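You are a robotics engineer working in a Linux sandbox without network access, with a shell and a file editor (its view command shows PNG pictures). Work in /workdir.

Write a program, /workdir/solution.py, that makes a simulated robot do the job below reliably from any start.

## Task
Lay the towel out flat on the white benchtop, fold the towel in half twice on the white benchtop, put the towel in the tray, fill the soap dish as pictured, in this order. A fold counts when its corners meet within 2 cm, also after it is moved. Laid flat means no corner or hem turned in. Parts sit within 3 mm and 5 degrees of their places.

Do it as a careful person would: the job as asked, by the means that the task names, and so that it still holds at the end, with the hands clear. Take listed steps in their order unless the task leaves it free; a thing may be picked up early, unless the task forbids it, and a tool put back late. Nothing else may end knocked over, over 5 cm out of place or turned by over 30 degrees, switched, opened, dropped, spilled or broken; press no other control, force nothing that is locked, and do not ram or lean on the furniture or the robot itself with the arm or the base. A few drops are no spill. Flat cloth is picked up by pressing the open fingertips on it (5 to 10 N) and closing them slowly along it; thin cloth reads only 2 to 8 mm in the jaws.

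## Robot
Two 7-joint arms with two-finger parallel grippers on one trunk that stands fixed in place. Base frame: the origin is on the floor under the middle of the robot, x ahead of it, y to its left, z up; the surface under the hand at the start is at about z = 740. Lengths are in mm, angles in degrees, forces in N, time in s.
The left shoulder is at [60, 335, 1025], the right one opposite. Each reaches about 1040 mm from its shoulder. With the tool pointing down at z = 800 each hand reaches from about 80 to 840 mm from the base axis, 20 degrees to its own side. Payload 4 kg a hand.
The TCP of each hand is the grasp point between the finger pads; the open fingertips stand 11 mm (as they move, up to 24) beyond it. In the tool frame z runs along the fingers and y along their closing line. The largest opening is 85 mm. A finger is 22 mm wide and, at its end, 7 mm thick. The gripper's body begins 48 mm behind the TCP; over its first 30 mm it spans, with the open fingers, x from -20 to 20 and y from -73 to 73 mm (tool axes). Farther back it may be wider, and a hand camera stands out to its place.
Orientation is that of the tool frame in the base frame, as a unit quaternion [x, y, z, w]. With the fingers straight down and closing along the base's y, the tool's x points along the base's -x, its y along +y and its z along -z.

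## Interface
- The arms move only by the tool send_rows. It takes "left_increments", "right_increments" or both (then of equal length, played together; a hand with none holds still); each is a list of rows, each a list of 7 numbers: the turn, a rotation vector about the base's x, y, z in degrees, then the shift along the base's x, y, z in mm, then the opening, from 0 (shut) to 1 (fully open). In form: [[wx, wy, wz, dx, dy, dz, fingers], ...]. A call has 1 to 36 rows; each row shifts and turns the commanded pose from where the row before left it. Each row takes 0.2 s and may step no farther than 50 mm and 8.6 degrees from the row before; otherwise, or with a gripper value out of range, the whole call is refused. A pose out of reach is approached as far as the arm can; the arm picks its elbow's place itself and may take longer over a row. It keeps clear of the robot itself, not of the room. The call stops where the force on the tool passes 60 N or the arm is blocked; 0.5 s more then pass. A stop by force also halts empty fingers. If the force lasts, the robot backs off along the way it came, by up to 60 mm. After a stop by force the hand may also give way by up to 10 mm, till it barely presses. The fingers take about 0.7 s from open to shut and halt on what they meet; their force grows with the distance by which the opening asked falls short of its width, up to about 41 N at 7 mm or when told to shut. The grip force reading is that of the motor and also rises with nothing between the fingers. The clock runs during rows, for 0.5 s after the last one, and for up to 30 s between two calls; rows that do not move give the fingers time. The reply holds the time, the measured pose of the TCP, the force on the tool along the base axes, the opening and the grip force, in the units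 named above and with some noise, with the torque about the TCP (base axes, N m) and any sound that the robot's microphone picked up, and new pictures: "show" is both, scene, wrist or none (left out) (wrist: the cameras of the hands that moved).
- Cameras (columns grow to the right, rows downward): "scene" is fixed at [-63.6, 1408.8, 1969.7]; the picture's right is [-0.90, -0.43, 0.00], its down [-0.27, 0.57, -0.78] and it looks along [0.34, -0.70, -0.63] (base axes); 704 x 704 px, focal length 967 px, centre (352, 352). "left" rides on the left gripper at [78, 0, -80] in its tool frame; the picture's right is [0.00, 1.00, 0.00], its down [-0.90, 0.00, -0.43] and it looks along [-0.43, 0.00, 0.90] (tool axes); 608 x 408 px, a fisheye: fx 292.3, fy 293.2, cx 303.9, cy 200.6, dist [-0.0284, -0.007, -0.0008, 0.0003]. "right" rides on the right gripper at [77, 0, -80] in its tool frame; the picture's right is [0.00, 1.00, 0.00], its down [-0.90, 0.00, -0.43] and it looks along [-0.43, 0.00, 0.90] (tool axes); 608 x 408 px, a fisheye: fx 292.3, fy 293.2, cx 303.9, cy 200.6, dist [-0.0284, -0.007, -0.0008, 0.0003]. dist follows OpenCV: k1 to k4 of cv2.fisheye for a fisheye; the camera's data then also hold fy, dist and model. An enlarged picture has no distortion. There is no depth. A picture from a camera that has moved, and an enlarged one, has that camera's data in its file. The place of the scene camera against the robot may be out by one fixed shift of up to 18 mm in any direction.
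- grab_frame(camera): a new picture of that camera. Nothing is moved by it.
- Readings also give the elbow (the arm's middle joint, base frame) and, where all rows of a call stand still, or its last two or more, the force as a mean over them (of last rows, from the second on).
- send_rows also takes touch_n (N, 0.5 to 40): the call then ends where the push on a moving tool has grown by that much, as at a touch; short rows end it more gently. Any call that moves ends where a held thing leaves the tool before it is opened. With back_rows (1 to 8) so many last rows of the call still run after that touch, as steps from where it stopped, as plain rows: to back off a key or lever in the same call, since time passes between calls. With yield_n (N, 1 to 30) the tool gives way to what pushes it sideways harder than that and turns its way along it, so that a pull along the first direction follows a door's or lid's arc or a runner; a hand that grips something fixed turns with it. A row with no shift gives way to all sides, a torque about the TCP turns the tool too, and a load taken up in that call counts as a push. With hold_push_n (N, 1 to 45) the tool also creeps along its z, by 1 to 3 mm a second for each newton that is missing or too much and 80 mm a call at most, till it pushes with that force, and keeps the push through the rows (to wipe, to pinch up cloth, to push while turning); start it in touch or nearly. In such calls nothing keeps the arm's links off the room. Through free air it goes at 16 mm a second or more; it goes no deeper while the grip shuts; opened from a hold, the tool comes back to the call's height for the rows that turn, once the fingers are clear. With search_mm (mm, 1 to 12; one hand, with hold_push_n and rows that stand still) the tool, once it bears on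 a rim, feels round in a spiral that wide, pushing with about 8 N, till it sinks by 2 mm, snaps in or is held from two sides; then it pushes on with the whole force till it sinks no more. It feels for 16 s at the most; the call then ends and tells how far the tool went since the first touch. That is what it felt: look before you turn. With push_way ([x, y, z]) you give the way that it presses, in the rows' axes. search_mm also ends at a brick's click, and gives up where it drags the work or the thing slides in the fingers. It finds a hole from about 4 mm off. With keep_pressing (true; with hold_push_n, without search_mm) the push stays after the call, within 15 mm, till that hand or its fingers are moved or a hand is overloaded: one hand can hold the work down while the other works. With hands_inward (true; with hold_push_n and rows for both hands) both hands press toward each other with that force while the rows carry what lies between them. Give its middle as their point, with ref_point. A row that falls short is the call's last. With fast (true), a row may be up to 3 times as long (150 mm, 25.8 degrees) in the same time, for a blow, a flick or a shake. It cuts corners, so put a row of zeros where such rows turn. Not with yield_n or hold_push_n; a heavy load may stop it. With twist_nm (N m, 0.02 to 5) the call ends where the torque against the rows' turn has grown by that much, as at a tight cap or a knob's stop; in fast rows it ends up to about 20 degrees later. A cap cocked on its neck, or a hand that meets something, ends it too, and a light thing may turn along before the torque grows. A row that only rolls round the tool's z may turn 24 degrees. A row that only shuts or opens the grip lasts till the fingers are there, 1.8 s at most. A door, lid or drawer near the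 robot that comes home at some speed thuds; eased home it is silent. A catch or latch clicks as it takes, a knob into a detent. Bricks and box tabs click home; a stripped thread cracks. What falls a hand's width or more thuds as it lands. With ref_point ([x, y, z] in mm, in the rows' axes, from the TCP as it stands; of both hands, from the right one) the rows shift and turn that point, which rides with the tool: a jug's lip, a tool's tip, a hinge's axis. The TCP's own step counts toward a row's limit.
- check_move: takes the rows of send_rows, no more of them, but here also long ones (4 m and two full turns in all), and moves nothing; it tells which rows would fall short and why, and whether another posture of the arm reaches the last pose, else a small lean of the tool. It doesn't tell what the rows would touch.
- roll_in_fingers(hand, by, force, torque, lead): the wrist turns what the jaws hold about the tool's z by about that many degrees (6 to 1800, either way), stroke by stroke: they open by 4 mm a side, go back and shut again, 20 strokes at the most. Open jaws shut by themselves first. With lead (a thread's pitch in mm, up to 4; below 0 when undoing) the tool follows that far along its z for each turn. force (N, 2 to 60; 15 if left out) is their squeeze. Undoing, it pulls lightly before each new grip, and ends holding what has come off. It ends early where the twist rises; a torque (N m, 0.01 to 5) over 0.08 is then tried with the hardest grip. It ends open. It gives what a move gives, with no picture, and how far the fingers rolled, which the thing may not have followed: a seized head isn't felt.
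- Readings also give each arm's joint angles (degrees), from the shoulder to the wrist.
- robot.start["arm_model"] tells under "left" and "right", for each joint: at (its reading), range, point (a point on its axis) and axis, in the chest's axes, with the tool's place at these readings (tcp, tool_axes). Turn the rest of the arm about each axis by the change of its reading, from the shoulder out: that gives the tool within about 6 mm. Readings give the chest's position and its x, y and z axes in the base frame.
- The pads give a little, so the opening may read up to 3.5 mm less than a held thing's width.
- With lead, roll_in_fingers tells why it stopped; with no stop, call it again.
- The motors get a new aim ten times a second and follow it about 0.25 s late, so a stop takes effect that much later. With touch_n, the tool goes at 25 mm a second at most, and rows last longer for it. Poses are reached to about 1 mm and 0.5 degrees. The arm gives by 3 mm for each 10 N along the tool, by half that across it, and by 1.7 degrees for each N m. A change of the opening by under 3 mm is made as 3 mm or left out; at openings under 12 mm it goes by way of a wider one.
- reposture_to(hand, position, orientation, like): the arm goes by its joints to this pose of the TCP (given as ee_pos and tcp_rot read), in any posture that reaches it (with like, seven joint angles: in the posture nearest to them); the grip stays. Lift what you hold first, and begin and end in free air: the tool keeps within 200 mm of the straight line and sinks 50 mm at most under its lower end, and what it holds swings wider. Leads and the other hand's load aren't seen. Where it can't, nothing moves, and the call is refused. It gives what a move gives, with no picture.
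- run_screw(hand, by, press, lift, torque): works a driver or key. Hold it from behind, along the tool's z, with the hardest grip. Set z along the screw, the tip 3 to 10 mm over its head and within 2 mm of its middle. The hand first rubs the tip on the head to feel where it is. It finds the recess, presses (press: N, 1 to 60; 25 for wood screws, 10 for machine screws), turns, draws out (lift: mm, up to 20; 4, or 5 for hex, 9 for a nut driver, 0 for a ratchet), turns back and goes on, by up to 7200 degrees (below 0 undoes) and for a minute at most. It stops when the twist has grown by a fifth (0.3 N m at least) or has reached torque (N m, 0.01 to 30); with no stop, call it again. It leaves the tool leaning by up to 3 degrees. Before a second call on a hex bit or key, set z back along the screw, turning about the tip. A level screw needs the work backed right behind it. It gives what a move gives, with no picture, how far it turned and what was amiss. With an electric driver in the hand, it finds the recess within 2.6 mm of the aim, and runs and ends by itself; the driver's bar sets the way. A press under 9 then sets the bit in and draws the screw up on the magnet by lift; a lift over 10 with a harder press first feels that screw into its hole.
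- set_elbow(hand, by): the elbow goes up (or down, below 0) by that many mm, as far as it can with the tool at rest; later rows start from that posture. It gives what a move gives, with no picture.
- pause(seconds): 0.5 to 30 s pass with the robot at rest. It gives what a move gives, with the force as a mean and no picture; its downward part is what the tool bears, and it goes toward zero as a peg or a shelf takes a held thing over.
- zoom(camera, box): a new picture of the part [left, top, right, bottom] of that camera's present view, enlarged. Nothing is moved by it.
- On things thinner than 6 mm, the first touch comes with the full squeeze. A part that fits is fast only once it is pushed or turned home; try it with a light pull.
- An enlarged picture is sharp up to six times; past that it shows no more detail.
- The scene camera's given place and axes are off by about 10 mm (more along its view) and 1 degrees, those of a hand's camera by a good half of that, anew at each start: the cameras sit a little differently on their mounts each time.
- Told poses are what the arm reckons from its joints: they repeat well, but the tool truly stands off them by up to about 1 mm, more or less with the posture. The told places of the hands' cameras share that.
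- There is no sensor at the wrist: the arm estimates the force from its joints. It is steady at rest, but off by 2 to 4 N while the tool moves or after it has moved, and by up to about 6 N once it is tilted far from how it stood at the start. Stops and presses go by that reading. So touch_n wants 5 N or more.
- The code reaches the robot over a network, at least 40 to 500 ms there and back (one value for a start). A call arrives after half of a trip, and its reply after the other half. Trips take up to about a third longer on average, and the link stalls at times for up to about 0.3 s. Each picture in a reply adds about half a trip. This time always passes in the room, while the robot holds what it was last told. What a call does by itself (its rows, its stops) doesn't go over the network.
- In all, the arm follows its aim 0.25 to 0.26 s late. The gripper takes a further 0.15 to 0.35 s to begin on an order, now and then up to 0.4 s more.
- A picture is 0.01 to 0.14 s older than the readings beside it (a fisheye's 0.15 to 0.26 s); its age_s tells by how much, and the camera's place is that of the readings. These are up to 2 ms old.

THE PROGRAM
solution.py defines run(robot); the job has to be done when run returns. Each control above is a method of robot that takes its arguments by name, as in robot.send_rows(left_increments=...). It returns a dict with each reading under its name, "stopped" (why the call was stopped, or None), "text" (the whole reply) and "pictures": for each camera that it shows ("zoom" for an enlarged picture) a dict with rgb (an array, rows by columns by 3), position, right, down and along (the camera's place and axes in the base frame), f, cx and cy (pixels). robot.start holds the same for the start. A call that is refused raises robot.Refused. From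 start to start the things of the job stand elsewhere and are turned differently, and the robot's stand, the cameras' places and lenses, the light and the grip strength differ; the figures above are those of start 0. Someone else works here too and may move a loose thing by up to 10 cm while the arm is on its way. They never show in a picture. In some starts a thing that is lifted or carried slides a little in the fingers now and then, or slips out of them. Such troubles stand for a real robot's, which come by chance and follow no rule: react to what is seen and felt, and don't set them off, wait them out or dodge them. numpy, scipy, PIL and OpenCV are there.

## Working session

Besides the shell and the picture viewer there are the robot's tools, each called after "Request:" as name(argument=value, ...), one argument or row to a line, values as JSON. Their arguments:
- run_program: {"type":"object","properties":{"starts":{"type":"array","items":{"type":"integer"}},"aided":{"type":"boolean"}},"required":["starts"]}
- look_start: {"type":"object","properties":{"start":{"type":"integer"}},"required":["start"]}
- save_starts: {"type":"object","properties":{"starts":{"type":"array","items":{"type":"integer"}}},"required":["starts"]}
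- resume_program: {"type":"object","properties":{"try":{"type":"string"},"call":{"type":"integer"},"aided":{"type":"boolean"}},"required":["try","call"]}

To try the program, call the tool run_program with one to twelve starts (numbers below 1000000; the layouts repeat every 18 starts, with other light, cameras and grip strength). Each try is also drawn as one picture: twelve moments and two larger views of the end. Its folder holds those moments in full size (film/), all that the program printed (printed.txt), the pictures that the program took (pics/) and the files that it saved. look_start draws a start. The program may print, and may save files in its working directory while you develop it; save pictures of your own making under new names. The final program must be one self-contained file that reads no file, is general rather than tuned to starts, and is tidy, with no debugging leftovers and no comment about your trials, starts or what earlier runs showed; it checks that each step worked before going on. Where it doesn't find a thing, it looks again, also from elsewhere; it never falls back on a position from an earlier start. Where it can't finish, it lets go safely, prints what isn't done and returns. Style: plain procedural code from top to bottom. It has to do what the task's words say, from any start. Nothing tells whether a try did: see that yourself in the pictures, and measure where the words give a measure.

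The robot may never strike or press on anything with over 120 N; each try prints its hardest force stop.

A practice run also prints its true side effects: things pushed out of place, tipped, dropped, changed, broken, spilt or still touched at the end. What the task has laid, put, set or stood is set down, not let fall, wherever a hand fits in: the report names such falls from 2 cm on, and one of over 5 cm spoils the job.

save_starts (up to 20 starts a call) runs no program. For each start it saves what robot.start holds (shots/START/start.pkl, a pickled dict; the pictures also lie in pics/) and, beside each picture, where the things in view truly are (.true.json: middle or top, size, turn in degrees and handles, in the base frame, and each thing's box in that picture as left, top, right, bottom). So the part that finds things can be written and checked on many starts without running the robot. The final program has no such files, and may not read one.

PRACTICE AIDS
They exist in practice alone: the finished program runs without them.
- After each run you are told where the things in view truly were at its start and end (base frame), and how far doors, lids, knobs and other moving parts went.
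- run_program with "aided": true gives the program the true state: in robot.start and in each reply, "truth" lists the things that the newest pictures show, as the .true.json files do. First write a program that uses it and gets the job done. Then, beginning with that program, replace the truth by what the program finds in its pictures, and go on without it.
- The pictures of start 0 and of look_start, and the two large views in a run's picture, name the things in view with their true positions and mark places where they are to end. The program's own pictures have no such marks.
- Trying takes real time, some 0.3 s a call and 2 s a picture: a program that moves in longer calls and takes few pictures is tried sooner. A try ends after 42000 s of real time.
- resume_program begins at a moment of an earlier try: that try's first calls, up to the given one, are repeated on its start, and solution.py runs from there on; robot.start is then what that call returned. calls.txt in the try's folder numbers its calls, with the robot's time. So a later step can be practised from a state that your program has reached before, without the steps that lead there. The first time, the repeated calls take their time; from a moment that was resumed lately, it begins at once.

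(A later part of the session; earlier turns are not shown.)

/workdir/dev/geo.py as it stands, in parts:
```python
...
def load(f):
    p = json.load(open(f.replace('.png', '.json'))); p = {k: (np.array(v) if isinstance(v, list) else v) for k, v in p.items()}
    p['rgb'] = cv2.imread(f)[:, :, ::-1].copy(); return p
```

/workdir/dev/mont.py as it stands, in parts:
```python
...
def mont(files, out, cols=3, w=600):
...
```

View /workdir/view/a.png

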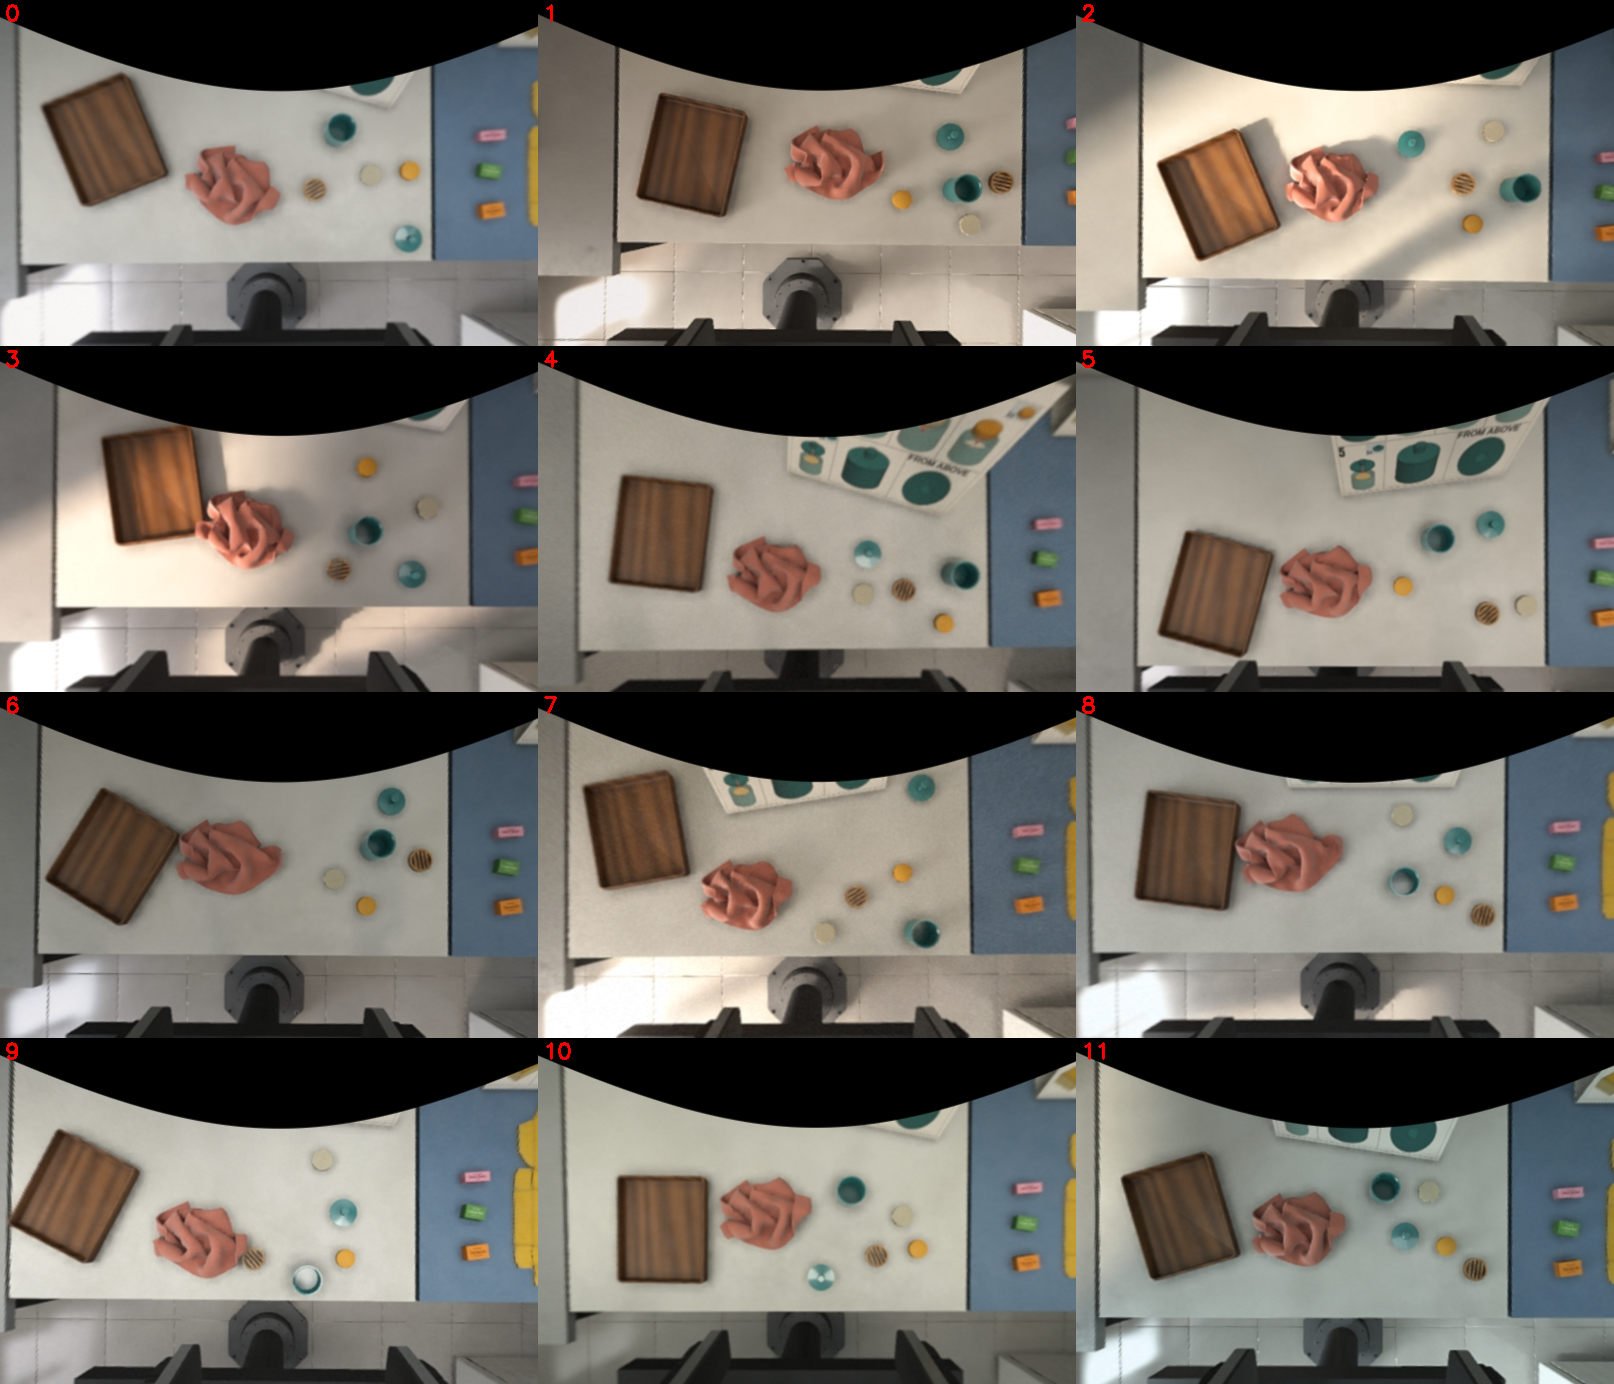

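View /workdir/view/b.png

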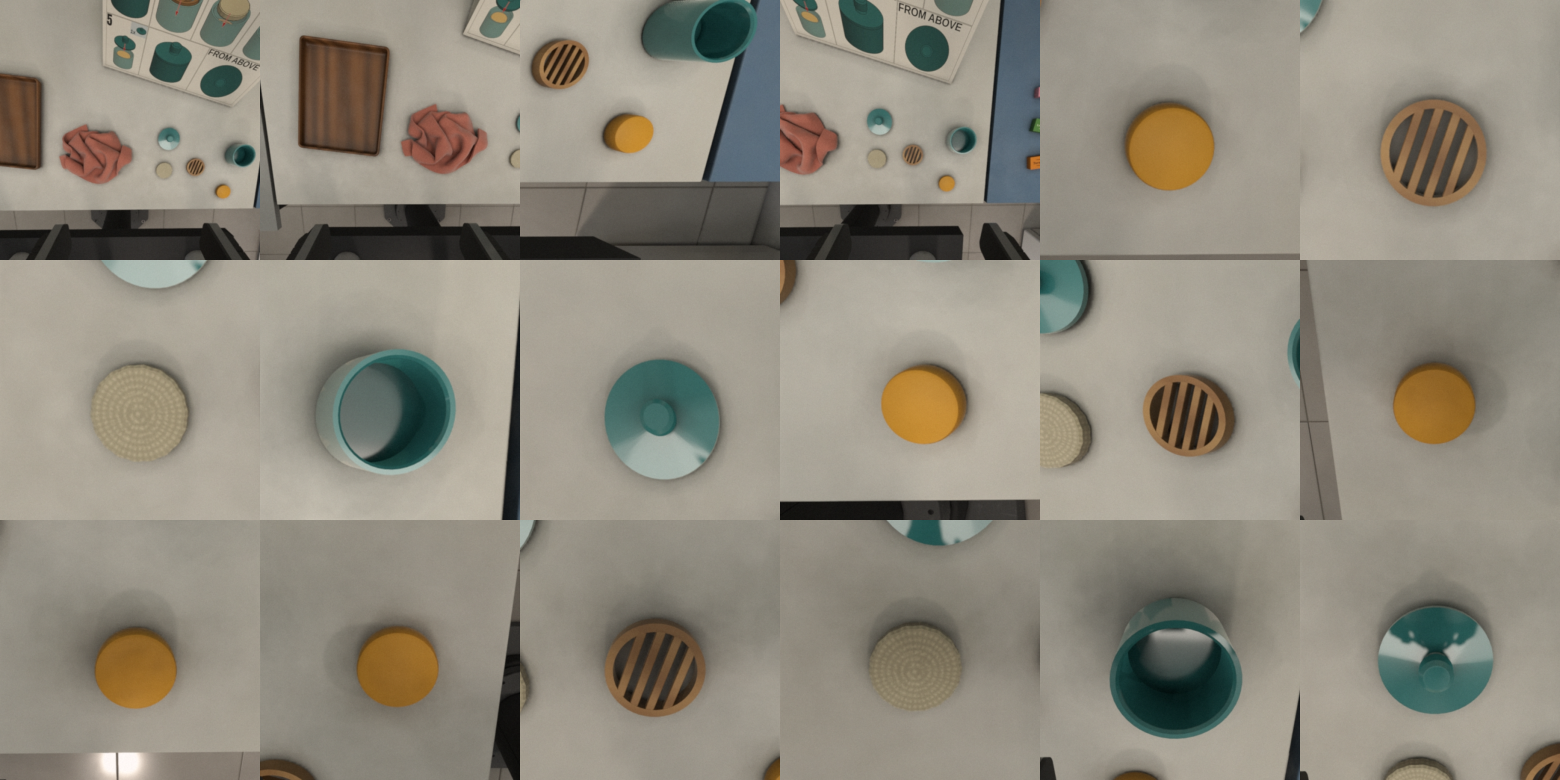

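```bash
cd /workdir; mkdir -p src; cat > src/a_vision.py <<'EOF'
"""Lay the towel flat, fold it twice, put it in the tray, then fill the soap dish.

Lengths are in mm and angles in degrees, in the base frame. A "tip" is the lowest point of
the shut fingers. All looking is done with the right hand's camera.
"""
import cv2
import numpy as np
from scipy.optimize import least_squares
from scipy.spatial.transform import Rotation

BENCH = 740.0
SHORT, LONG, DIAGONAL = 300.0, 400.0, 500.0
HANDS = ('left', 'right')
SIDE = {'left': 1, 'right': -1}
SHOULDER = {'left': np.array([60.0, 335, 1025]), 'right': np.array([60.0, -335, 1025])}
# Radius and height of the rim that each part shows from above, and its tint against the bench.
PARTS = {
    'soap': dict(radius=24.0, rim=15.0, tint=(0.36, 1.05)),
    'grid': dict(radius=29.0, rim=12.0, tint=(0.27, 0.42)),
    'loofah': dict(radius=27.5, rim=9.0, tint=(0.0, 0.16)),
    'dish': dict(radius=35.0, rim=50.0, tint=(-0.55, -0.05)),
    'lid': dict(radius=35.0, rim=11.0, tint=(-0.55, -0.05)),
}

# What the program knows: the robot, its last reply, the openings asked, the camera's correction.
S = {}


class GiveUp(Exception):
    """A step cannot be finished."""


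# ---------------------------------------------------------------- geometry

def vec(*values):
    return np.array(values, float)


def length(v):
    return float(np.linalg.norm(v))


def unit(v):
    return np.asarray(v, float) / max(length(v), 1e-9)


def heading(v):
    return float(np.degrees(np.arctan2(v[1], v[0])))


def along(angle):
    return vec(np.cos(np.radians(angle)), np.sin(np.radians(angle)))


def across(v):
    return vec(-v[1], v[0])


def wrap(angle, period=360):
    return (angle + period / 2) % period - period / 2


# ---------------------------------------------------------------- pictures

def project(picture, points, mount=None):
    """Pixels of base-frame points; mount is the camera's shift and turn in the tool frame."""
    mount = S['mount'] if mount is None else mount
    tool = picture['tool']
    axes = np.array([picture['right'], picture['down'], picture['along']], float)
    axes = Rotation.from_rotvec(tool.apply(mount[3:]), degrees=True).apply(axes)
    rays = (np.asarray(points, float) - picture['position'] - tool.apply(mount[:3])) @ axes.T
    x, y, z = np.moveaxis(rays, -1, 0)
    if 'dist' in picture:
        radius = np.hypot(x, y) + 1e-9
        theta = np.arctan2(radius, z)
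        scale = theta * (1 + sum(k * theta ** (2 * i + 2) for i, k in enumerate(picture['dist']))) / radius
    else:
        scale = 1 / np.maximum(z, 1e-3)
    return np.stack([picture['cx'] + picture['f'] * scale * x,
                     picture['cy'] + picture.get('fy', picture['f']) * scale * y], -1)


def sample(picture, points):
    """Redness, yellowness (both against the bench) and brightness at a grid of points; nan if unseen."""
    pixels = project(picture, points).astype(np.float32)
    rgb = cv2.remap(picture['rgb'].astype(np.float32), pixels[..., 0], pixels[..., 1], cv2.INTER_LINEAR,
                    borderValue=(np.nan,) * 3)
    red, green, blue = np.moveaxis(np.log(rgb + 10), -1, 0)
    return np.stack([red - green - S['white'][0], green - blue - S['white'][1], green], -1).astype(np.float32)


def plan_view(picture, low, high, height, step):
    """The picture seen from above on a level plane: rows run along x, columns along y."""
    x, y = np.meshgrid(np.arange(low[0], high[0], step), np.arange(low[1], high[1], step), indexing='ij')
    return sample(picture, np.stack([x, y, np.full_like(x, BENCH + height, float)], -1))


def slopes(view, blur):
    smooth = cv2.GaussianBlur(view, (0, 0), blur) * np.float32([1.5, 1.5, 1])
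    return [np.nan_to_num(np.gradient(smooth, axis=k)) for k in (0, 1)]


def biggest_outline(mask, low, step):
    """Outline of the mask's biggest patch as base-frame points, or None."""
    mask = cv2.morphologyEx(mask.astype(np.uint8), cv2.MORPH_OPEN, np.ones((3, 3), np.uint8))
    outlines = cv2.findContours(mask, cv2.RETR_EXTERNAL, cv2.CHAIN_APPROX_NONE)[0]
    if not outlines:
        return None
    return (max(outlines, key=cv2.contourArea)[:, 0, ::-1] * step + np.asarray(low)).astype(np.float32)


def cloth_mask(view):
    return (view[..., 0] > 0.24) & (view[..., 1] < 0.5 * view[..., 0] + 0.06) & (view[..., 1] > -0.12)


def wood_mask(view):
    return (view[..., 0] > 0.14) & (view[..., 1] > 0.5 * view[..., 0] + 0.06)


def ring_fit(view, radius, step):
    """For each place, the share of a circle round it that runs along an edge."""
    gx, gy = slopes(view, 1.0)
    power = (gx ** 2 + gy ** 2).sum(-1) + 0.008 ** 2
    reach = int(radius / step) + 4
    x, y = np.mgrid[-reach:reach + 1, -reach:reach + 1]
    ring = np.exp(-0.5 * (np.hypot(x, y) - radius / step) ** 2)
    ring /= ring.sum()
    angle = 2 * np.arctan2(y, x)
    return (cv2.filter2D((gx ** 2 - gy ** 2).sum(-1) / power, -1, ring * np.cos(angle))
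            + cv2.filter2D(2 * (gx * gy).sum(-1) / power, -1, ring * np.sin(angle)))


def disc_mean(image, radius):
    reach = int(radius)
    x, y = np.mgrid[-reach:reach + 1, -reach:reach + 1]
    disc = (np.hypot(x, y) <= radius).astype(np.float32)
    return cv2.filter2D(np.nan_to_num(image), -1, disc / disc.sum())


def spot_part(picture, name, low, high, step):
    """The likeliest place of a part within a box, and how well it fits there (up to about 1)."""
    part = PARTS[name]
    low, high = np.asarray(low) - 45, np.asarray(high) + 45
    view = plan_view(picture, low, high, part['rim'], step)
    fit = ring_fit(view, part['radius'], step)
    if name == 'dish':
        fit = 0.55 * (fit + ring_fit(view, part['radius'] - 4.5, step))
    if name == 'lid':
        fit = 0.75 * fit + 0.35 * ring_fit(plan_view(picture, low, high, 28, step), 10, step)
    tint = disc_mean(view[..., :2], (part['radius'] - 2) / step)
    own = vec(*part['tint'])
    share = tint @ own / (own @ own)
    off = np.abs(tint @ across(unit(own)))
    weakest = 0.15 if name in ('dish', 'lid') else 0.45
    fit = fit * np.clip(share / weakest, 0, 1) * np.clip(3.2 - share, 0, 1)
    fit = fit * np.clip(2 - off / (0.05 + 0.22 * length(own)), 0, 1)
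    margin = int(45 / step)
    fit = fit[margin:-margin, margin:-margin]
    best = np.unravel_index(fit.argmax(), fit.shape)
    return low + (np.array(best) + margin) * step, float(fit[best])


def fit_rim(picture, name, centre):
    """The middle of a part to a fraction of a mm, from its outline along 90 spokes."""
    part = PARTS[name]
    spokes = np.array([along(a) for a in range(0, 360, 4)])
    for width in (3.0, 1.5):
        radii = part['radius'] + np.arange(-width, width + 0.01, 0.1)
        wall_seen = spokes @ (picture['position'][:2] - centre) > part['radius']
        heights = BENCH + np.where(wall_seen & (name != 'dish'), 1, part['rim'])
        points = np.zeros((len(spokes), len(radii), 3))
        points[..., :2] = centre + spokes[:, None] * radii[:, None]
        points[..., 2] = heights[:, None]
        view = cv2.GaussianBlur(sample(picture, points), (0, 0), 2.5, sigmaY=0.7)
        weights = (0, 1, 0) if name == 'soap' else (1.5, 1.5, 1)
        edges = np.nan_to_num(np.linalg.norm(np.gradient(view, axis=1) * weights, axis=-1))
        found = radii[edges.argmax(1)] - part['radius']
        fit = least_squares(lambda p: spokes @ p[:2] + p[2] - found, np.zeros(3), loss='cauchy', f_scale=0.25)
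        centre = centre + fit.x[:2]
    return centre, float(np.mean(np.abs(fit.fun) < 0.6)), fit.x[2]


def first_line(view, axis, start, least):
    """Going down from index start, the first straight edge that crosses most of the view."""
    slope = np.linalg.norm(slopes(view, 0.8)[axis], axis=-1)
    share = np.clip(slope / 0.02, 0, 1).mean(1 - axis)
    hits = [i for i in range(min(start, len(share) - 1), 4, -1) if share[i] > least]
    if not hits:
        return None
    return hits[0] - 3 + int(slope.mean(1 - axis)[hits[0] - 3:hits[0] + 1].argmax())


def find_tray(picture, low, high):
    """Middle of the tray and heading of its long side, or None."""
    view = plan_view(picture, low, high, 27, 2.0)
    outline = biggest_outline(cv2.morphologyEx(wood_mask(view).astype(np.uint8), cv2.MORPH_OPEN,
                                               np.ones((5, 5), np.uint8)), low, 2.0)
    if outline is None:
        return None
    centre, size, angle = cv2.minAreaRect(outline)
    if not (205 < min(size) < 260 and 255 < max(size) < 310):
        return None
    return vec(*centre), wrap(angle + (90 if size[1] > size[0] else 0), 180), size
EOF
cat > dev/v2.py <<'EOF'
import pickle, sys, time
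exec(open('src/a_vision.py').read())
NM={'soap':'round soap','grid':'drain grid','loofah':'loofah pad','dish':'soap dish','lid':'dish lid'}
np.set_printoptions(precision=1,suppress=True,linewidth=200)
for s in range(12):
    T,log=pickle.load(open(f'runs/008_start{s}/survey.pkl','rb'))
    for l in log: l[4]['tool']=Rotation.from_quat(l[3])
    S['mount']=np.zeros(6); S['white']=(0,0)
    pic=log[0][4]
    v=plan_view(pic,(450,-400),(750,400),0,4.); S['white']=np.nanmedian(v[...,:2].reshape(-1,2),0)
    low=(150,-700); v=plan_view(pic,low,(950,700),0,2.)
    o=biggest_outline(cloth_mask(v),low,2.); c=o.mean(0)
    e=first_line(v[:,150:550],0,int((c[0]-150)/2),.55)*2+150
    r=first_line(v[(e-150)//2+10:(e-150)//2+140],1,int((c[1]+700)/2),.8)*2-700
    tr=find_tray(pic,(e,c[1]),(e+600,700))
    b=T['white benchtop']['top']
    print(s,'edge',e-(b[0]-370),'right',r-(b[1]-520),'tray',tr and (tr[0]-T['wash tray']['top'][:2],round(wrap(tr[1]-T['wash tray']['yaw']-90,180),1),np.array(tr[2])))
    pz=[l[4] for l in log if l[0]=='parts' and l[1]=='box'][0]
    out=[]
    for n in PARTS:
        t=time.time(); p,f=spot_part(pz,n,(e+25,r+25),(e+500,c[1]),1.)
        out.append('%s %s %.2f'%(n,p-T[NM[n]]['centre'][:2],f))
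    print('   ',' | '.join(out), round(time.time()-t,2))
EOF
python dev/v2.py
```

```text
0 edge 190.0 right -10.0 tray (array([-4.6, -0.4]), -0.1, array([274.3, 226.6]))
    soap [-1. -1.] 0.99 | grid [  45. -243.] 0.92 | loofah [ 2. -1.] 0.75 | dish [-3.  0.] 1.07 | lid [281. 186.] 0.81 0.19
1 edge 158.0 right -2.0 tray None
    soap [95. 68.] 0.18 | grid [ 44. 321.] 0.23 | loofah [ 143. -106.] 0.04 | dish [123.  21.] 1.02 | lid [-9.  5.] 0.99 0.18
2 edge 234.0 right -24.0 tray None
    soap [155. 297.] 0.16 | grid [133. -82.] 0.36 | loofah [ 0. -7.] 0.89 | dish [102. 246.] 1.02 | lid [ 0. -7.] 0.96 0.21
3 edge 194.0 right -8.0 tray None
    soap [3. 5.] 0.99 | grid [263. -67.] 0.96 | loofah [3. 4.] 0.85 | dish [ 299. -124.] 0.32 | lid [429.  -2.] 0.25 0.2
4 edge 174.0 right -6.0 tray None
    soap [167. 374.] 0.16 | grid [ 84. 272.] 0.14 | loofah [335. 150.] 0.47 | dish [ 40. 218.] 0.98 | lid [-9. -1.] 0.96 0.2
5 edge -14.0 right -10.0 tray None
    soap [-5.  1.] 0.99 | grid [-3.  2.] 0.98 | loofah [-3.  2.] 0.88 | dish [-5.  2.] 1.08 | lid [-5.  3.] 1.03 0.19
6 edge 240.0 right -8.0 tray None
    soap [189. 325.] 0.16 | grid [ 75. 461.] 0.14 | loofah [303. 240.] 0.06 | dish [-4.  5.] 1.07 | lid [-5.  4.] 1.02 0.22
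7 edge 140.0 right -12.0 tray None
    soap [-9. -3.] 0.99 | grid [  53. -125.] 0.85 | loofah [342. 196.] 0.13 | dish [344.  -5.] 1.04 | lid [-13.   0.] 0.97 0.2
8 edge 250.0 right -6.0 tray None
    soap [206. 117.] 0.13 | grid [255. 215.] 0.42 | loofah [ 4. 12.] 0.90 | dish [ 105. -124.] 0.73 | lid [ 2. 11.] 1.01 0.19
9 edge 110.0 right -22.0 tray (array([ -3.6, -22.6]), -0.9, array([228.2, 267.9]))
    soap [ 38. 254.] 0.18 | grid [ 250. -186.] 0.40 | loofah [-4. -8.] 0.89 | dish [ 161. -100.] 0.94 | lid [-4. -8.] 0.95 0.2
10 edge 8.0 right -6.0 tray None
    soap [13.  2.] 0.99 | grid [12. -1.] 0.98 | loofah [10.  3.] 0.89 | dish [ 9. -1.] 1.08 | lid [15. -7.] 0.98 0.18
11 edge 216.0 right -14.0 tray None
    soap [ 66. 279.] 0.15 | grid [200. 115.] 0.40 | loofah [1. 0.] 0.88 | dish [0. 1.] 1.06 | lid [128.  61.] 0.80 0.18
```

```bash
cd /workdir; python - <<'EOF'
import re
s=open('src/a_vision.py').read()
a=s.index('def first_line'); b=s.index('def find_tray')
s=s[:a]+'''def first_line(view, start):
    """Going down from row start, the first row along which a straight edge crosses most of the view."""
    slope = cv2.blur(slopes(view, 0.8)[0], (31, 1))
    crest = np.linalg.norm(slope - cv2.blur(slope, (1, 15)), axis=-1)
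    share = np.clip(crest / 0.012, 0, 1).mean(1)
    hits = [row for row in range(min(start, len(share) - 1), 6, -1) if share[row] > 0.72]
    if not hits:
        return None
    return hits[0] - 6 + int(np.linalg.norm(slope, axis=-1).mean(1)[hits[0] - 6:hits[0] + 1].argmax())


'''+s[b:]
open('src/a_vision.py','w').write(s)
s=open('dev/v2.py').read()
s=s.replace("first_line(v[:,150:550],0,int((c[0]-150)/2),.55)","first_line(v[:,150:550],int((o[:,0].min()-150)/2))")
s=s.replace("first_line(v[(e-150)//2+10:(e-150)//2+140],1,int((c[1]+700)/2),.8)","first_line(v[(e-150)//2+10:(e-150)//2+160].swapaxes(0,1).copy(),int((c[1]-300+700)/2))")
open('dev/v2.py','w').write(s)
EOF
python dev/v2.py
```

```text
0 edge -12.0 right -6.0 tray (array([-4.9, -0.5]), -0.1, array([275. , 226.6]))
    soap [-1. -1.] 0.99 | grid [-4. -1.] 0.97 | loofah [-3.  0.] 0.88 | dish [-3.  0.] 1.07 | lid [-2. -1.] 0.98 0.19
1 edge -12.0 right 158.0 tray None
    soap [-4.  4.] 0.98 | grid [-51. 258.] 0.90 | loofah [ 68. 157.] 0.21 | dish [123.  21.] 1.02 | lid [-9.  5.] 0.99 0.14
2 edge -6.0 right -14.0 tray (array([  5.3, -12.3]), -0.2, array([270.7, 222.9]))
    soap [ 0. -5.] 0.99 | grid [ 0. -7.] 0.98 | loofah [ 0. -7.] 0.89 | dish [-2. -6.] 1.03 | lid [ 0. -7.] 0.96 0.2
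3 edge -6.0 right -4.0 tray None
    soap [3. 5.] 0.99 | grid [263. -67.] 0.96 | loofah [3. 4.] 0.85 | dish [3. 5.] 1.02 | lid [2. 5.] 0.96 0.21
4 edge -16.0 right -4.0 tray None
    soap [-7.  0.] 0.99 | grid [-9.  0.] 0.97 | loofah [-10.   0.] 0.87 | dish [-7.  0.] 1.03 | lid [-9. -1.] 0.96 0.21
5 edge -10.0 right -4.0 tray None
    soap [-5.  1.] 0.99 | grid [-3.  2.] 0.98 | loofah [-3.  2.] 0.88 | dish [-5.  2.] 1.08 | lid [-5.  3.] 1.03 0.2
6 edge -12.0 right -2.0 tray None
    soap [-5.  5.] 0.99 | grid [-5.  4.] 0.97 | loofah [-5.  6.] 0.88 | dish [-4.  5.] 1.07 | lid [-5.  4.] 1.02 0.19
7 edge -16.0 right -8.0 tray None
    soap [-9. -3.] 0.99 | grid [-8. -7.] 0.96 | loofah [-5. -9.] 0.78 | dish [344.  -5.] 1.04 | lid [-13.   0.] 0.97 0.19
8 edge -6.0 right 2.0 tray None
    soap [ 1. 11.] 0.99 | grid [ 0. 10.] 0.96 | loofah [ 4. 12.] 0.90 | dish [ 1. 11.] 1.04 | lid [ 2. 11.] 1.01 0.19
9 edge -8.0 right -16.0 tray (array([ -3.6, -22.6]), -0.9, array([228.2, 267.9]))
    soap [-3. -8.] 0.99 | grid [-2. -8.] 0.92 | loofah [-4. -8.] 0.89 | dish [-2. -8.] 1.03 | lid [-4. -8.] 0.95 0.18
10 edge 12.0 right 0.0 tray None
    soap [13.  2.] 0.99 | grid [12. -1.] 0.98 | loofah [10.  3.] 0.89 | dish [ 9. -1.] 1.08 | lid [15. -7.] 0.98 0.2
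11 edge -8.0 right -8.0 tray (array([ 5.7, -3.2]), 0.4, array([265.9, 229. ]))
    soap [ 0. -1.] 0.99 | grid [ 1. -1.] 0.96 | loofah [1. 0.] 0.88 | dish [0. 1.] 1.06 | lid [0. 1.] 0.88 0.19
```

```bash
cd /workdir; cat > dev/v3.py <<'EOF'
import pickle, sys, time
sys.path.insert(0,'dev'); from mont import mont
exec(open('src/a_vision.py').read())
ims=[]
for s in range(12):
    T,log=pickle.load(open(f'runs/008_start{s}/survey.pkl','rb'))
    for l in log: l[4]['tool']=Rotation.from_quat(l[3])
    S['mount']=np.zeros(6); S['white']=(0,0)
    pic=log[0][4]
    v=plan_view(pic,(450,-400),(750,400),0,4.); S['white']=np.nanmedian(v[...,:2].reshape(-1,2),0)
    low=(150,-700); v=plan_view(pic,low,(950,700),0,2.)
    im=np.zeros(v.shape,np.uint8); im[...,2]=cloth_mask(v)*255; im[...,1]=wood_mask(v)*255; im[...,0]=np.nan_to_num(np.exp(v[...,2])).clip(0,255)
    ims.append(im[::-1,::-1].copy())
    def at(p): 
        i,j=int((p[0]-150)/2),int((p[1]+700)/2); w=v[i-20:i+20,j-20:j+20].reshape(-1,3); return np.percentile(w,[5,50,95],axis=0)[:,:2].round(2).T.tolist()
    print(s,np.round(S['white'],2),'tray',np.round(at(T['wash tray']['top']),2).tolist(),'towel',np.round(at(T['towel']['centre']),2).tolist())
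mont(ims,'view/a.png',3,500)
EOF
python dev/v3.py
```

```text
0 [0.01 0.04] tray [[0.24, 0.27, 0.3], [0.17, 0.21, 0.26]] towel [[0.34, 0.42, 0.47], [0.04, 0.08, 0.1]]
1 [0.08 0.11] tray [[0.22, 0.26, 0.29], [0.14, 0.19, 0.24]] towel [[0.34, 0.43, 0.5], [0.05, 0.09, 0.11]]
2 [0.07 0.11] tray [[0.28, 0.32, 0.35], [0.22, 0.3, 0.39]] towel [[0.21, 0.43, 0.51], [0.04, 0.07, 0.12]]
3 [0.08 0.09] tray [[0.34, 0.37, 0.38], [0.29, 0.37, 0.42]] towel [[0.33, 0.43, 0.57], [0.04, 0.08, 0.11]]
4 [0.04 0.08] tray [[0.24, 0.27, 0.3], [0.16, 0.22, 0.28]] towel [[0.37, 0.43, 0.47], [0.05, 0.08, 0.11]]
5 [0.03 0.07] tray [[0.21, 0.25, 0.28], [0.12, 0.17, 0.21]] towel [[0.37, 0.42, 0.48], [0.06, 0.09, 0.11]]
6 [0.02 0.07] tray [[0.23, 0.27, 0.3], [0.17, 0.23, 0.28]] towel [[0.36, 0.43, 0.49], [0.05, 0.09, 0.11]]
7 [0.06 0.1 ] tray [[0.24, 0.28, 0.32], [0.18, 0.24, 0.29]] towel [[0.32, 0.42, 0.51], [0.04, 0.09, 0.13]]
8 [0.01 0.06] tray [[0.22, 0.26, 0.29], [0.16, 0.2, 0.24]] towel [[0.34, 0.44, 0.49], [0.04, 0.09, 0.11]]
9 [0.01 0.05] tray [[0.25, 0.28, 0.31], [0.18, 0.23, 0.27]] towel [[0.32, 0.41, 0.47], [0.04, 0.09, 0.11]]
10 [0.01 0.09] tray [[0.21, 0.24, 0.27], [0.14, 0.18, 0.23]] towel [[0.35, 0.42, 0.48], [0.06, 0.09, 0.11]]
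11 [-0.05  0.05] tray [[0.22, 0.26, 0.29], [0.14, 0.18, 0.23]] towel [[0.33, 0.43, 0.51], [0.04, 0.08, 0.11]]
```

View /workdir/view/a.png

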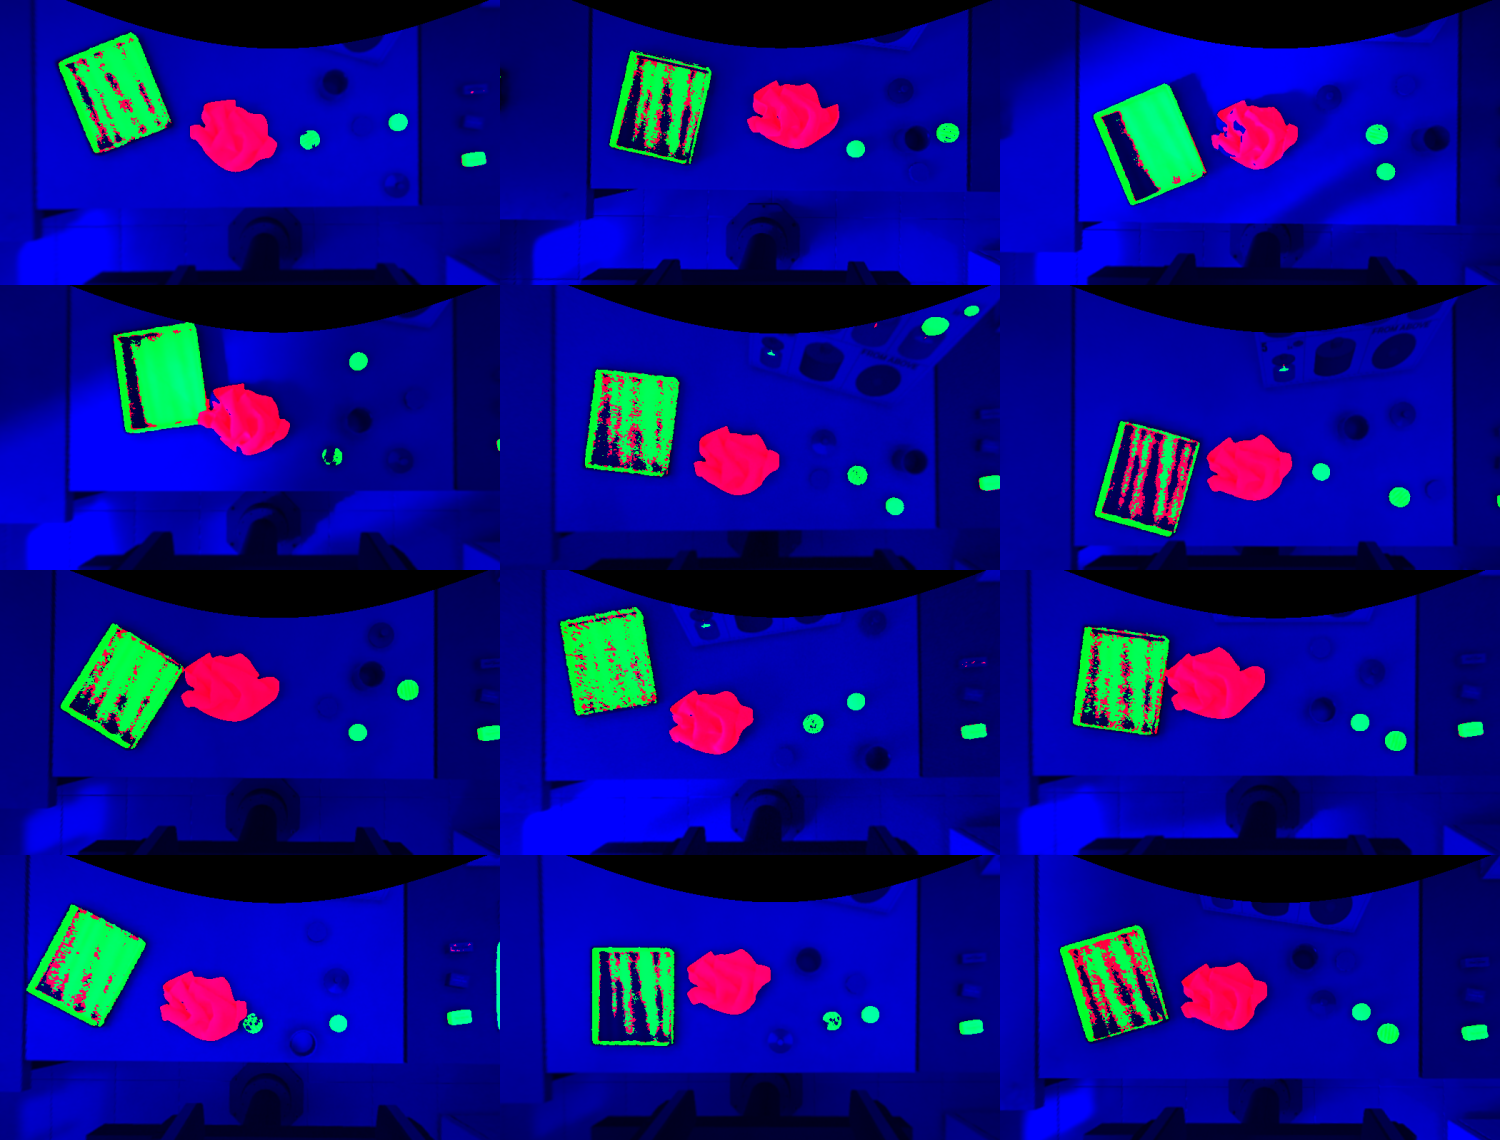

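```bash
cd /workdir; python - <<'EOF'
s=open('src/a_vision.py').read()
s=s.replace("(view[..., 0] > 0.24) & (view[..., 1] < 0.5 * view[..., 0] + 0.06) & (view[..., 1] > -0.12)","(view[..., 0] > 0.21) & (view[..., 1] < 0.36 * view[..., 0] + 0.02) & (view[..., 1] > -0.08)")
s=s.replace("(view[..., 0] > 0.14) & (view[..., 1] > 0.5 * view[..., 0] + 0.06)","(view[..., 0] > 0.12) & (view[..., 1] > 0.36 * view[..., 0] + 0.02)")
s=s.replace("""    power = (gx ** 2 + gy ** 2).sum(-1) + 0.008 ** 2
""","""    power = (gx ** 2 + gy ** 2).sum(-1)
    power = 0.6 * power + 0.4 * cv2.dilate(power, np.ones((7, 7), np.uint8)) + 0.008 ** 2
""")
s=s.replace("share[row] > 0.72","share[row] > least").replace("def first_line(view, start):","def first_line(view, start, least):")
a=s.index('def find_tray')
s=s[:a]+'''def find_tray(picture, low, high):
    """Middle of the tray and heading of its long side, or None."""
    view = cv2.blur(plan_view(picture, low, high, 24, 2.0), (3, 3))
    wood = cv2.morphologyEx(wood_mask(view).astype(np.uint8), cv2.MORPH_OPEN, np.ones((5, 5), np.uint8))
    outline = biggest_outline(cv2.morphologyEx(wood, cv2.MORPH_CLOSE, np.ones((9, 9), np.uint8)), low, 2.0)
    if outline is None:
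        return None
    centre, size, angle = cv2.minAreaRect(outline)
    if not (205 < min(size) < 255 and 255 < max(size) < 305):
        return None
    return vec(*centre), wrap(angle + (90 if size[1] > size[0] else 0), 180), size


def meet_plane(picture, pixel, height, mount, guess):
    """The point of a level plane that a pixel shows."""
    return least_squares(lambda p: project(picture, vec(*p, BENCH + height), mount) - pixel, guess).x


def fit_mount(sights, guess):
    """The camera's shift and turn on the hand that make all sights of the soap agree."""
    def misses(p):
        soap = vec(p[6], p[7], BENCH + 8)
        errors = [(project(picture, soap, p[:6]) - pixel) * length(soap - picture['position']) / picture['f'] / 0.3
                  for picture, pixel in sights]
        return np.r_[np.ravel(errors), p[:3] / 5, p[3:6] / 0.5]
    fit = least_squares(misses, np.r_[np.zeros(6), guess])
    return fit.x[:6], 0.3 * float(np.abs(fit.fun[:-6]).max()), fit.x[6:]
'''
open('src/a_vision.py','w').write(s)
EOF
cat > dev/v2.py <<'EOF'
import pickle, sys, time
exec(open('src/a_vision.py').read())
NM={'soap':'round soap','grid':'drain grid','loofah':'loofah pad','dish':'soap dish','lid':'dish lid'}
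np.set_printoptions(precision=1,suppress=True,linewidth=200)
for s in range(12):
    T,log=pickle.load(open(f'runs/008_start{s}/survey.pkl','rb'))
    for l in log: l[4]['tool']=Rotation.from_quat(l[3])
    S['mount']=np.zeros(6); S['white']=(0,0)
    pic=log[0][4]
    v=plan_view(pic,(450,-400),(750,400),0,4.); S['white']=np.nanmedian(v[...,:2].reshape(-1,2),0)
    tp=np.array(T['round soap']['centre'][:2]); sights=[]; q=[]
    for l in log:
        if l[1]=='round soap' and l[0]!='tray':
            p,f=spot_part(l[4],'soap',tp-25,tp+25,.7); p,g,dr=fit_rim(l[4],'soap',p); q+=[round(g,2)]
            sights.append((l[4],project(l[4],vec(*p,748))))
    m,res,p=fit_mount(sights,tp); S['mount']=m
    print(s,'mount',m[:3],m[3:].round(2).tolist(),'res',round(res,2),'soap',p-tp,q)
    low=(150,-700); v=plan_view(pic,low,(950,700),0,2.)
    o=biggest_outline(cloth_mask(v),low,2.); c=o.mean(0)
    e=first_line(v[:,150:550],int((o[:,0].min()-150)/2),.72)*2+150
    r=first_line(v[(e-150)//2+10:(e-150)//2+160].swapaxes(0,1).copy(),int((c[1]-300+700)/2),.95)*2-700
    tr=find_tray(pic,(e,c[1]),(e+600,700))
    b=T['white benchtop']['top']
    print('    edge',e-(b[0]-370),'right',r-(b[1]-520),'tray',tr and (tr[0]-T['wash tray']['top'][:2],round(wrap(tr[1]-T['wash tray']['yaw']-90,180),1),np.array(tr[2])))
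    pz=[l[4] for l in log if l[0]=='parts' and l[1]=='box'][0]
    out=[];out2=[]
    for n in PARTS:
        tp=np.array(T[NM[n]]['centre'][:2])
        p,f=spot_part(pz,n,(e+25,r+25),(e+500,c[1]),1.)
        out.append('%s %s %.2f'%(n,p-tp,f))
        for l in log:
            if l[1]==NM[n] and l[0]=='over':
                p,f=spot_part(l[4],n,tp-15,tp+15,.7); p,g,dr=fit_rim(l[4],n,p); out2.append('%s %s %.2f %.2f %.1f'%(n,p-tp,f,g,dr))
    print('   ',' | '.join(out)); print('   ',' | '.join(out2))
EOF
python dev/v2.py
```

```text
0 mount [ 2.9 -3.9  5.3] [-0.4, -0.16, 0.34] res 0.07 soap [-0.3 -0.6] [1.0, 1.0, 1.0, 0.99, 1.0]
    edge -8.0 right -6.0 tray (array([-0.8, -3.6]), -0.2, array([277.8, 228.4]))
    soap [0. 1.] 0.86 | grid [ 0. -1.] 0.75 | loofah [0. 1.] 0.71 | dish [-1.  0.] 0.80 | lid [1. 1.] 0.76
    grid [-0.7 -0.9] 0.73 0.96 0.2 | loofah [-0.6 -1.1] 0.63 0.82 -0.8 | dish [-1.  -0.1] 0.60 0.98 -0.1 | lid [-0.3 -0.1] 0.57 0.94 -0.5
1 mount [ 6.7  5.7 -1.8] [0.12, 0.1, -0.36] res 0.08 soap [-0.   0.1] [1.0, 1.0, 1.0, 0.98, 1.0]
    edge -8.0 right -4.0 tray (array([ 3.3, -0.3]), -0.5, array([232.8, 275.1]))
    soap [ 1. -1.] 0.82 | grid [1. 0.] 0.63 | loofah [0. 2.] 0.54 | dish [1. 1.] 0.58 | lid [-1.  0.] 0.74
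    grid [ 0.2 -0.5] 0.72 0.97 0.2 | loofah [ 0.2 -0.1] 0.52 0.94 -0.7 | dish [0.3 0. ] 0.65 1.00 -0.1 | lid [ 0.3 -0.1] 0.56 0.92 -0.5
2 mount [ 1.5 -0.8  1. ] [0.66, -0.15, -0.27] res 0.08 soap [-0.5 -0.3] [1.0, 1.0, 1.0, 1.0, 1.0]
    edge -6.0 right -4.0 tray (array([ 2.7, -2.1]), 0.2, array([277.1, 230. ]))
    soap [0. 0.] 0.84 | grid [ 0. -1.] 0.74 | loofah [0. 0.] 0.65 | dish [-1.  1.] 0.67 | lid [ 0. -1.] 0.74
    grid [-0.4 -0.8] 0.70 0.96 0.1 | loofah [ 0.1 -0.6] 0.58 0.91 -0.5 | dish [-0.3 -0.4] 0.67 1.00 -0.1 | lid [ 0.1 -1.1] 0.61 0.89 -0.9
3 mount [-6.5  4.1  5.4] [-0.11, 0.27, -0.3] res 0.24 soap [-0.1  0.1] [0.99, 0.92, 1.0, 0.97, 1.0]
    edge -8.0 right -8.0 tray (array([-1.7, -1.6]), 0.4, array([279.2, 228.5]))
    soap [-2.  0.] 0.85 | grid [-1. -1.] 0.66 | loofah [ 0. -1.] 0.60 | dish [-1.  0.] 0.66 | lid [1. 0.] 0.75
    grid [0.  0.1] 0.68 0.92 0.4 | loofah [-0.5 -0.3] 0.64 0.86 -0.4 | dish [-0.2  0. ] 0.67 1.00 0.3 | lid [0.8 0.2] 0.64 0.97 -0.5
4 mount [ 3.7 -4.1  3.8] [-0.3, 0.29, 0.04] res 0.24 soap [-1.1  0.8] [1.0, 1.0, 1.0, 0.99, 0.99]
    edge -6.0 right -2.0 tray (array([-2.8, -3.3]), 0.1, array([229.8, 273.4]))
    soap [1. 2.] 0.87 | grid [-1.  1.] 0.77 | loofah [-2.  2.] 0.69 | dish [0. 3.] 0.71 | lid [-3.  1.] 0.74
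    grid [-1.6  0.6] 0.70 0.98 -0.0 | loofah [-0.7  0.3] 0.62 0.90 -0.5 | dish [-0.5  0.6] 0.62 1.00 -0.4 | lid [-0.6  0.2] 0.54 0.99 -0.8
5 mount [ 2.5  3.3 -0.2] [0.12, 0.24, 0.1] res 0.04 soap [-0.7 -0.1] [1.0, 1.0, 1.0, 1.0, 1.0]
    edge -6.0 right -6.0 tray (array([ 1.1, -2.4]), -0.5, array([230.3, 276.2]))
    soap [ 0. -1.] 0.85 | grid [1. 0.] 0.69 | loofah [0. 0.] 0.68 | dish [0. 0.] 0.80 | lid [0. 0.] 0.80
    grid [-0.4 -0.3] 0.69 0.94 0.3 | loofah [-0.9  0.4] 0.66 0.81 -0.5 | dish [-0.9 -0.4] 0.59 1.00 0.1 | lid [-0.2  0.2] 0.61 0.93 -0.7
6 mount [-0.7  5.6  3.9] [0.05, 0.53, -0.33] res 0.14 soap [ 0.  -1.1] [1.0, 0.98, 1.0, 0.99, 0.98]
    edge -6.0 right -4.0 tray (array([-0.2, -3.6]), -0.6, array([234.7, 275.2]))
    soap [ 1. -1.] 0.86 | grid [0. 3.] 0.61 | loofah [0. 0.] 0.63 | dish [0. 0.] 0.77 | lid [-1.  0.] 0.80
    grid [-0.1 -0.9] 0.71 0.89 0.2 | loofah [ 0.2 -1. ] 0.61 0.79 -0.6 | dish [ 0.1 -0.5] 0.60 1.00 0.0 | lid [-0.3 -0.5] 0.60 0.89 -0.7
7 mount [ 6.3 -3.3 -6.2] [0.28, 0.47, 0.44] res 0.06 soap [-0.4  0.8] [1.0, 1.0, 1.0, 1.0, 1.0]
    edge -6.0 right -6.0 tray (array([ 0.3, -2.4]), -0.3, array([279.4, 232.8]))
    soap [0. 2.] 0.86 | grid [0. 1.] 0.71 | loofah [0. 2.] 0.56 | dish [1. 1.] 0.75 | lid [-1.  2.] 0.78
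    grid [0.  0.6] 0.69 0.94 0.3 | loofah [-0.5  0.3] 0.56 0.77 -0.3 | dish [-0.   0.4] 0.66 1.00 0.1 | lid [0.2 1.2] 0.60 0.82 -0.3
8 mount [2.8 9.9 7.8] [0.07, -0.56, -0.14] res 0.17 soap [0.3 1. ] [1.0, 0.98, 1.0, 0.99, 0.96]
    edge -6.0 right -4.0 tray (array([ 0.8, -2.6]), -0.5, array([233.1, 273.9]))
    soap [1. 2.] 0.86 | grid [1. 2.] 0.65 | loofah [0. 2.] 0.64 | dish [1. 2.] 0.62 | lid [0. 2.] 0.77
    grid [-0.6  0.8] 0.74 0.97 0.1 | loofah [0.5 0.3] 0.60 0.94 -0.8 | dish [0.2 0.6] 0.64 1.00 -0.2 | lid [0.6 0.8] 0.58 1.00 -0.7
9 mount [-2.9 -4.8  1.6] [0.54, 0.61, -0.3] res 0.17 soap [-0.6 -0.3] [1.0, 0.99, 1.0, 0.99, 1.0]
    edge -6.0 right -4.0 tray (array([-1.9, -3.8]), -0.4, array([240.3, 275.7]))
    soap [1. 1.] 0.84 | grid [0. 0.] 0.57 | loofah [-1.  2.] 0.61 | dish [1. 0.] 0.63 | lid [-1.  1.] 0.70
    grid [-0.6 -0.2] 0.66 0.88 0.1 | loofah [ 0.2 -0.4] 0.64 0.84 -0.5 | dish [-0.6 -0.2] 0.61 1.00 -0.3 | lid [0.2 0. ] 0.53 1.00 -0.7
10 mount [ -0.5   5.  -11. ] [0.59, -0.84, 0.44] res 0.11 soap [0.7 0.8] [1.0, 1.0, 0.76, 0.82, 0.78]
    edge -4.0 right -4.0 tray (array([3.5, 0.3]), -0.1, array([232.8, 274.4]))
    soap [1. 2.] 0.86 | grid [1. 1.] 0.71 | loofah [1. 3.] 0.70 | dish [2. 1.] 0.80 | lid [2. 1.] 0.75
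    grid [-0.9  1.3] 0.69 0.94 0.3 | loofah [-1.1  1.1] 0.66 0.76 -0.9 | dish [-0.8  1.3] 0.56 1.00 0.2 | lid [-0.8  1.8] 0.59 0.86 -0.7
11 mount [-2.6  2.6  5.4] [0.28, 0.05, 0.44] res 0.19 soap [-1.2 -0.1] [1.0, 1.0, 1.0, 1.0, 1.0]
    edge -6.0 right -2.0 tray (array([ 6.1, -2.9]), 0.1, array([276.8, 235.1]))
    soap [-1.  0.] 0.84 | grid [0. 1.] 0.64 | loofah [-2. -1.] 0.58 | dish [-1. -1.] 0.73 | lid [0. 0.] 0.66
    grid [-0.7  0.6] 0.74 0.97 -0.0 | loofah [-1.1 -0.3] 0.56 0.92 -0.9 | dish [-1.   0.2] 0.57 1.00 -0.3 | lid [0.2 0.2] 0.52 0.96 -0.8
```

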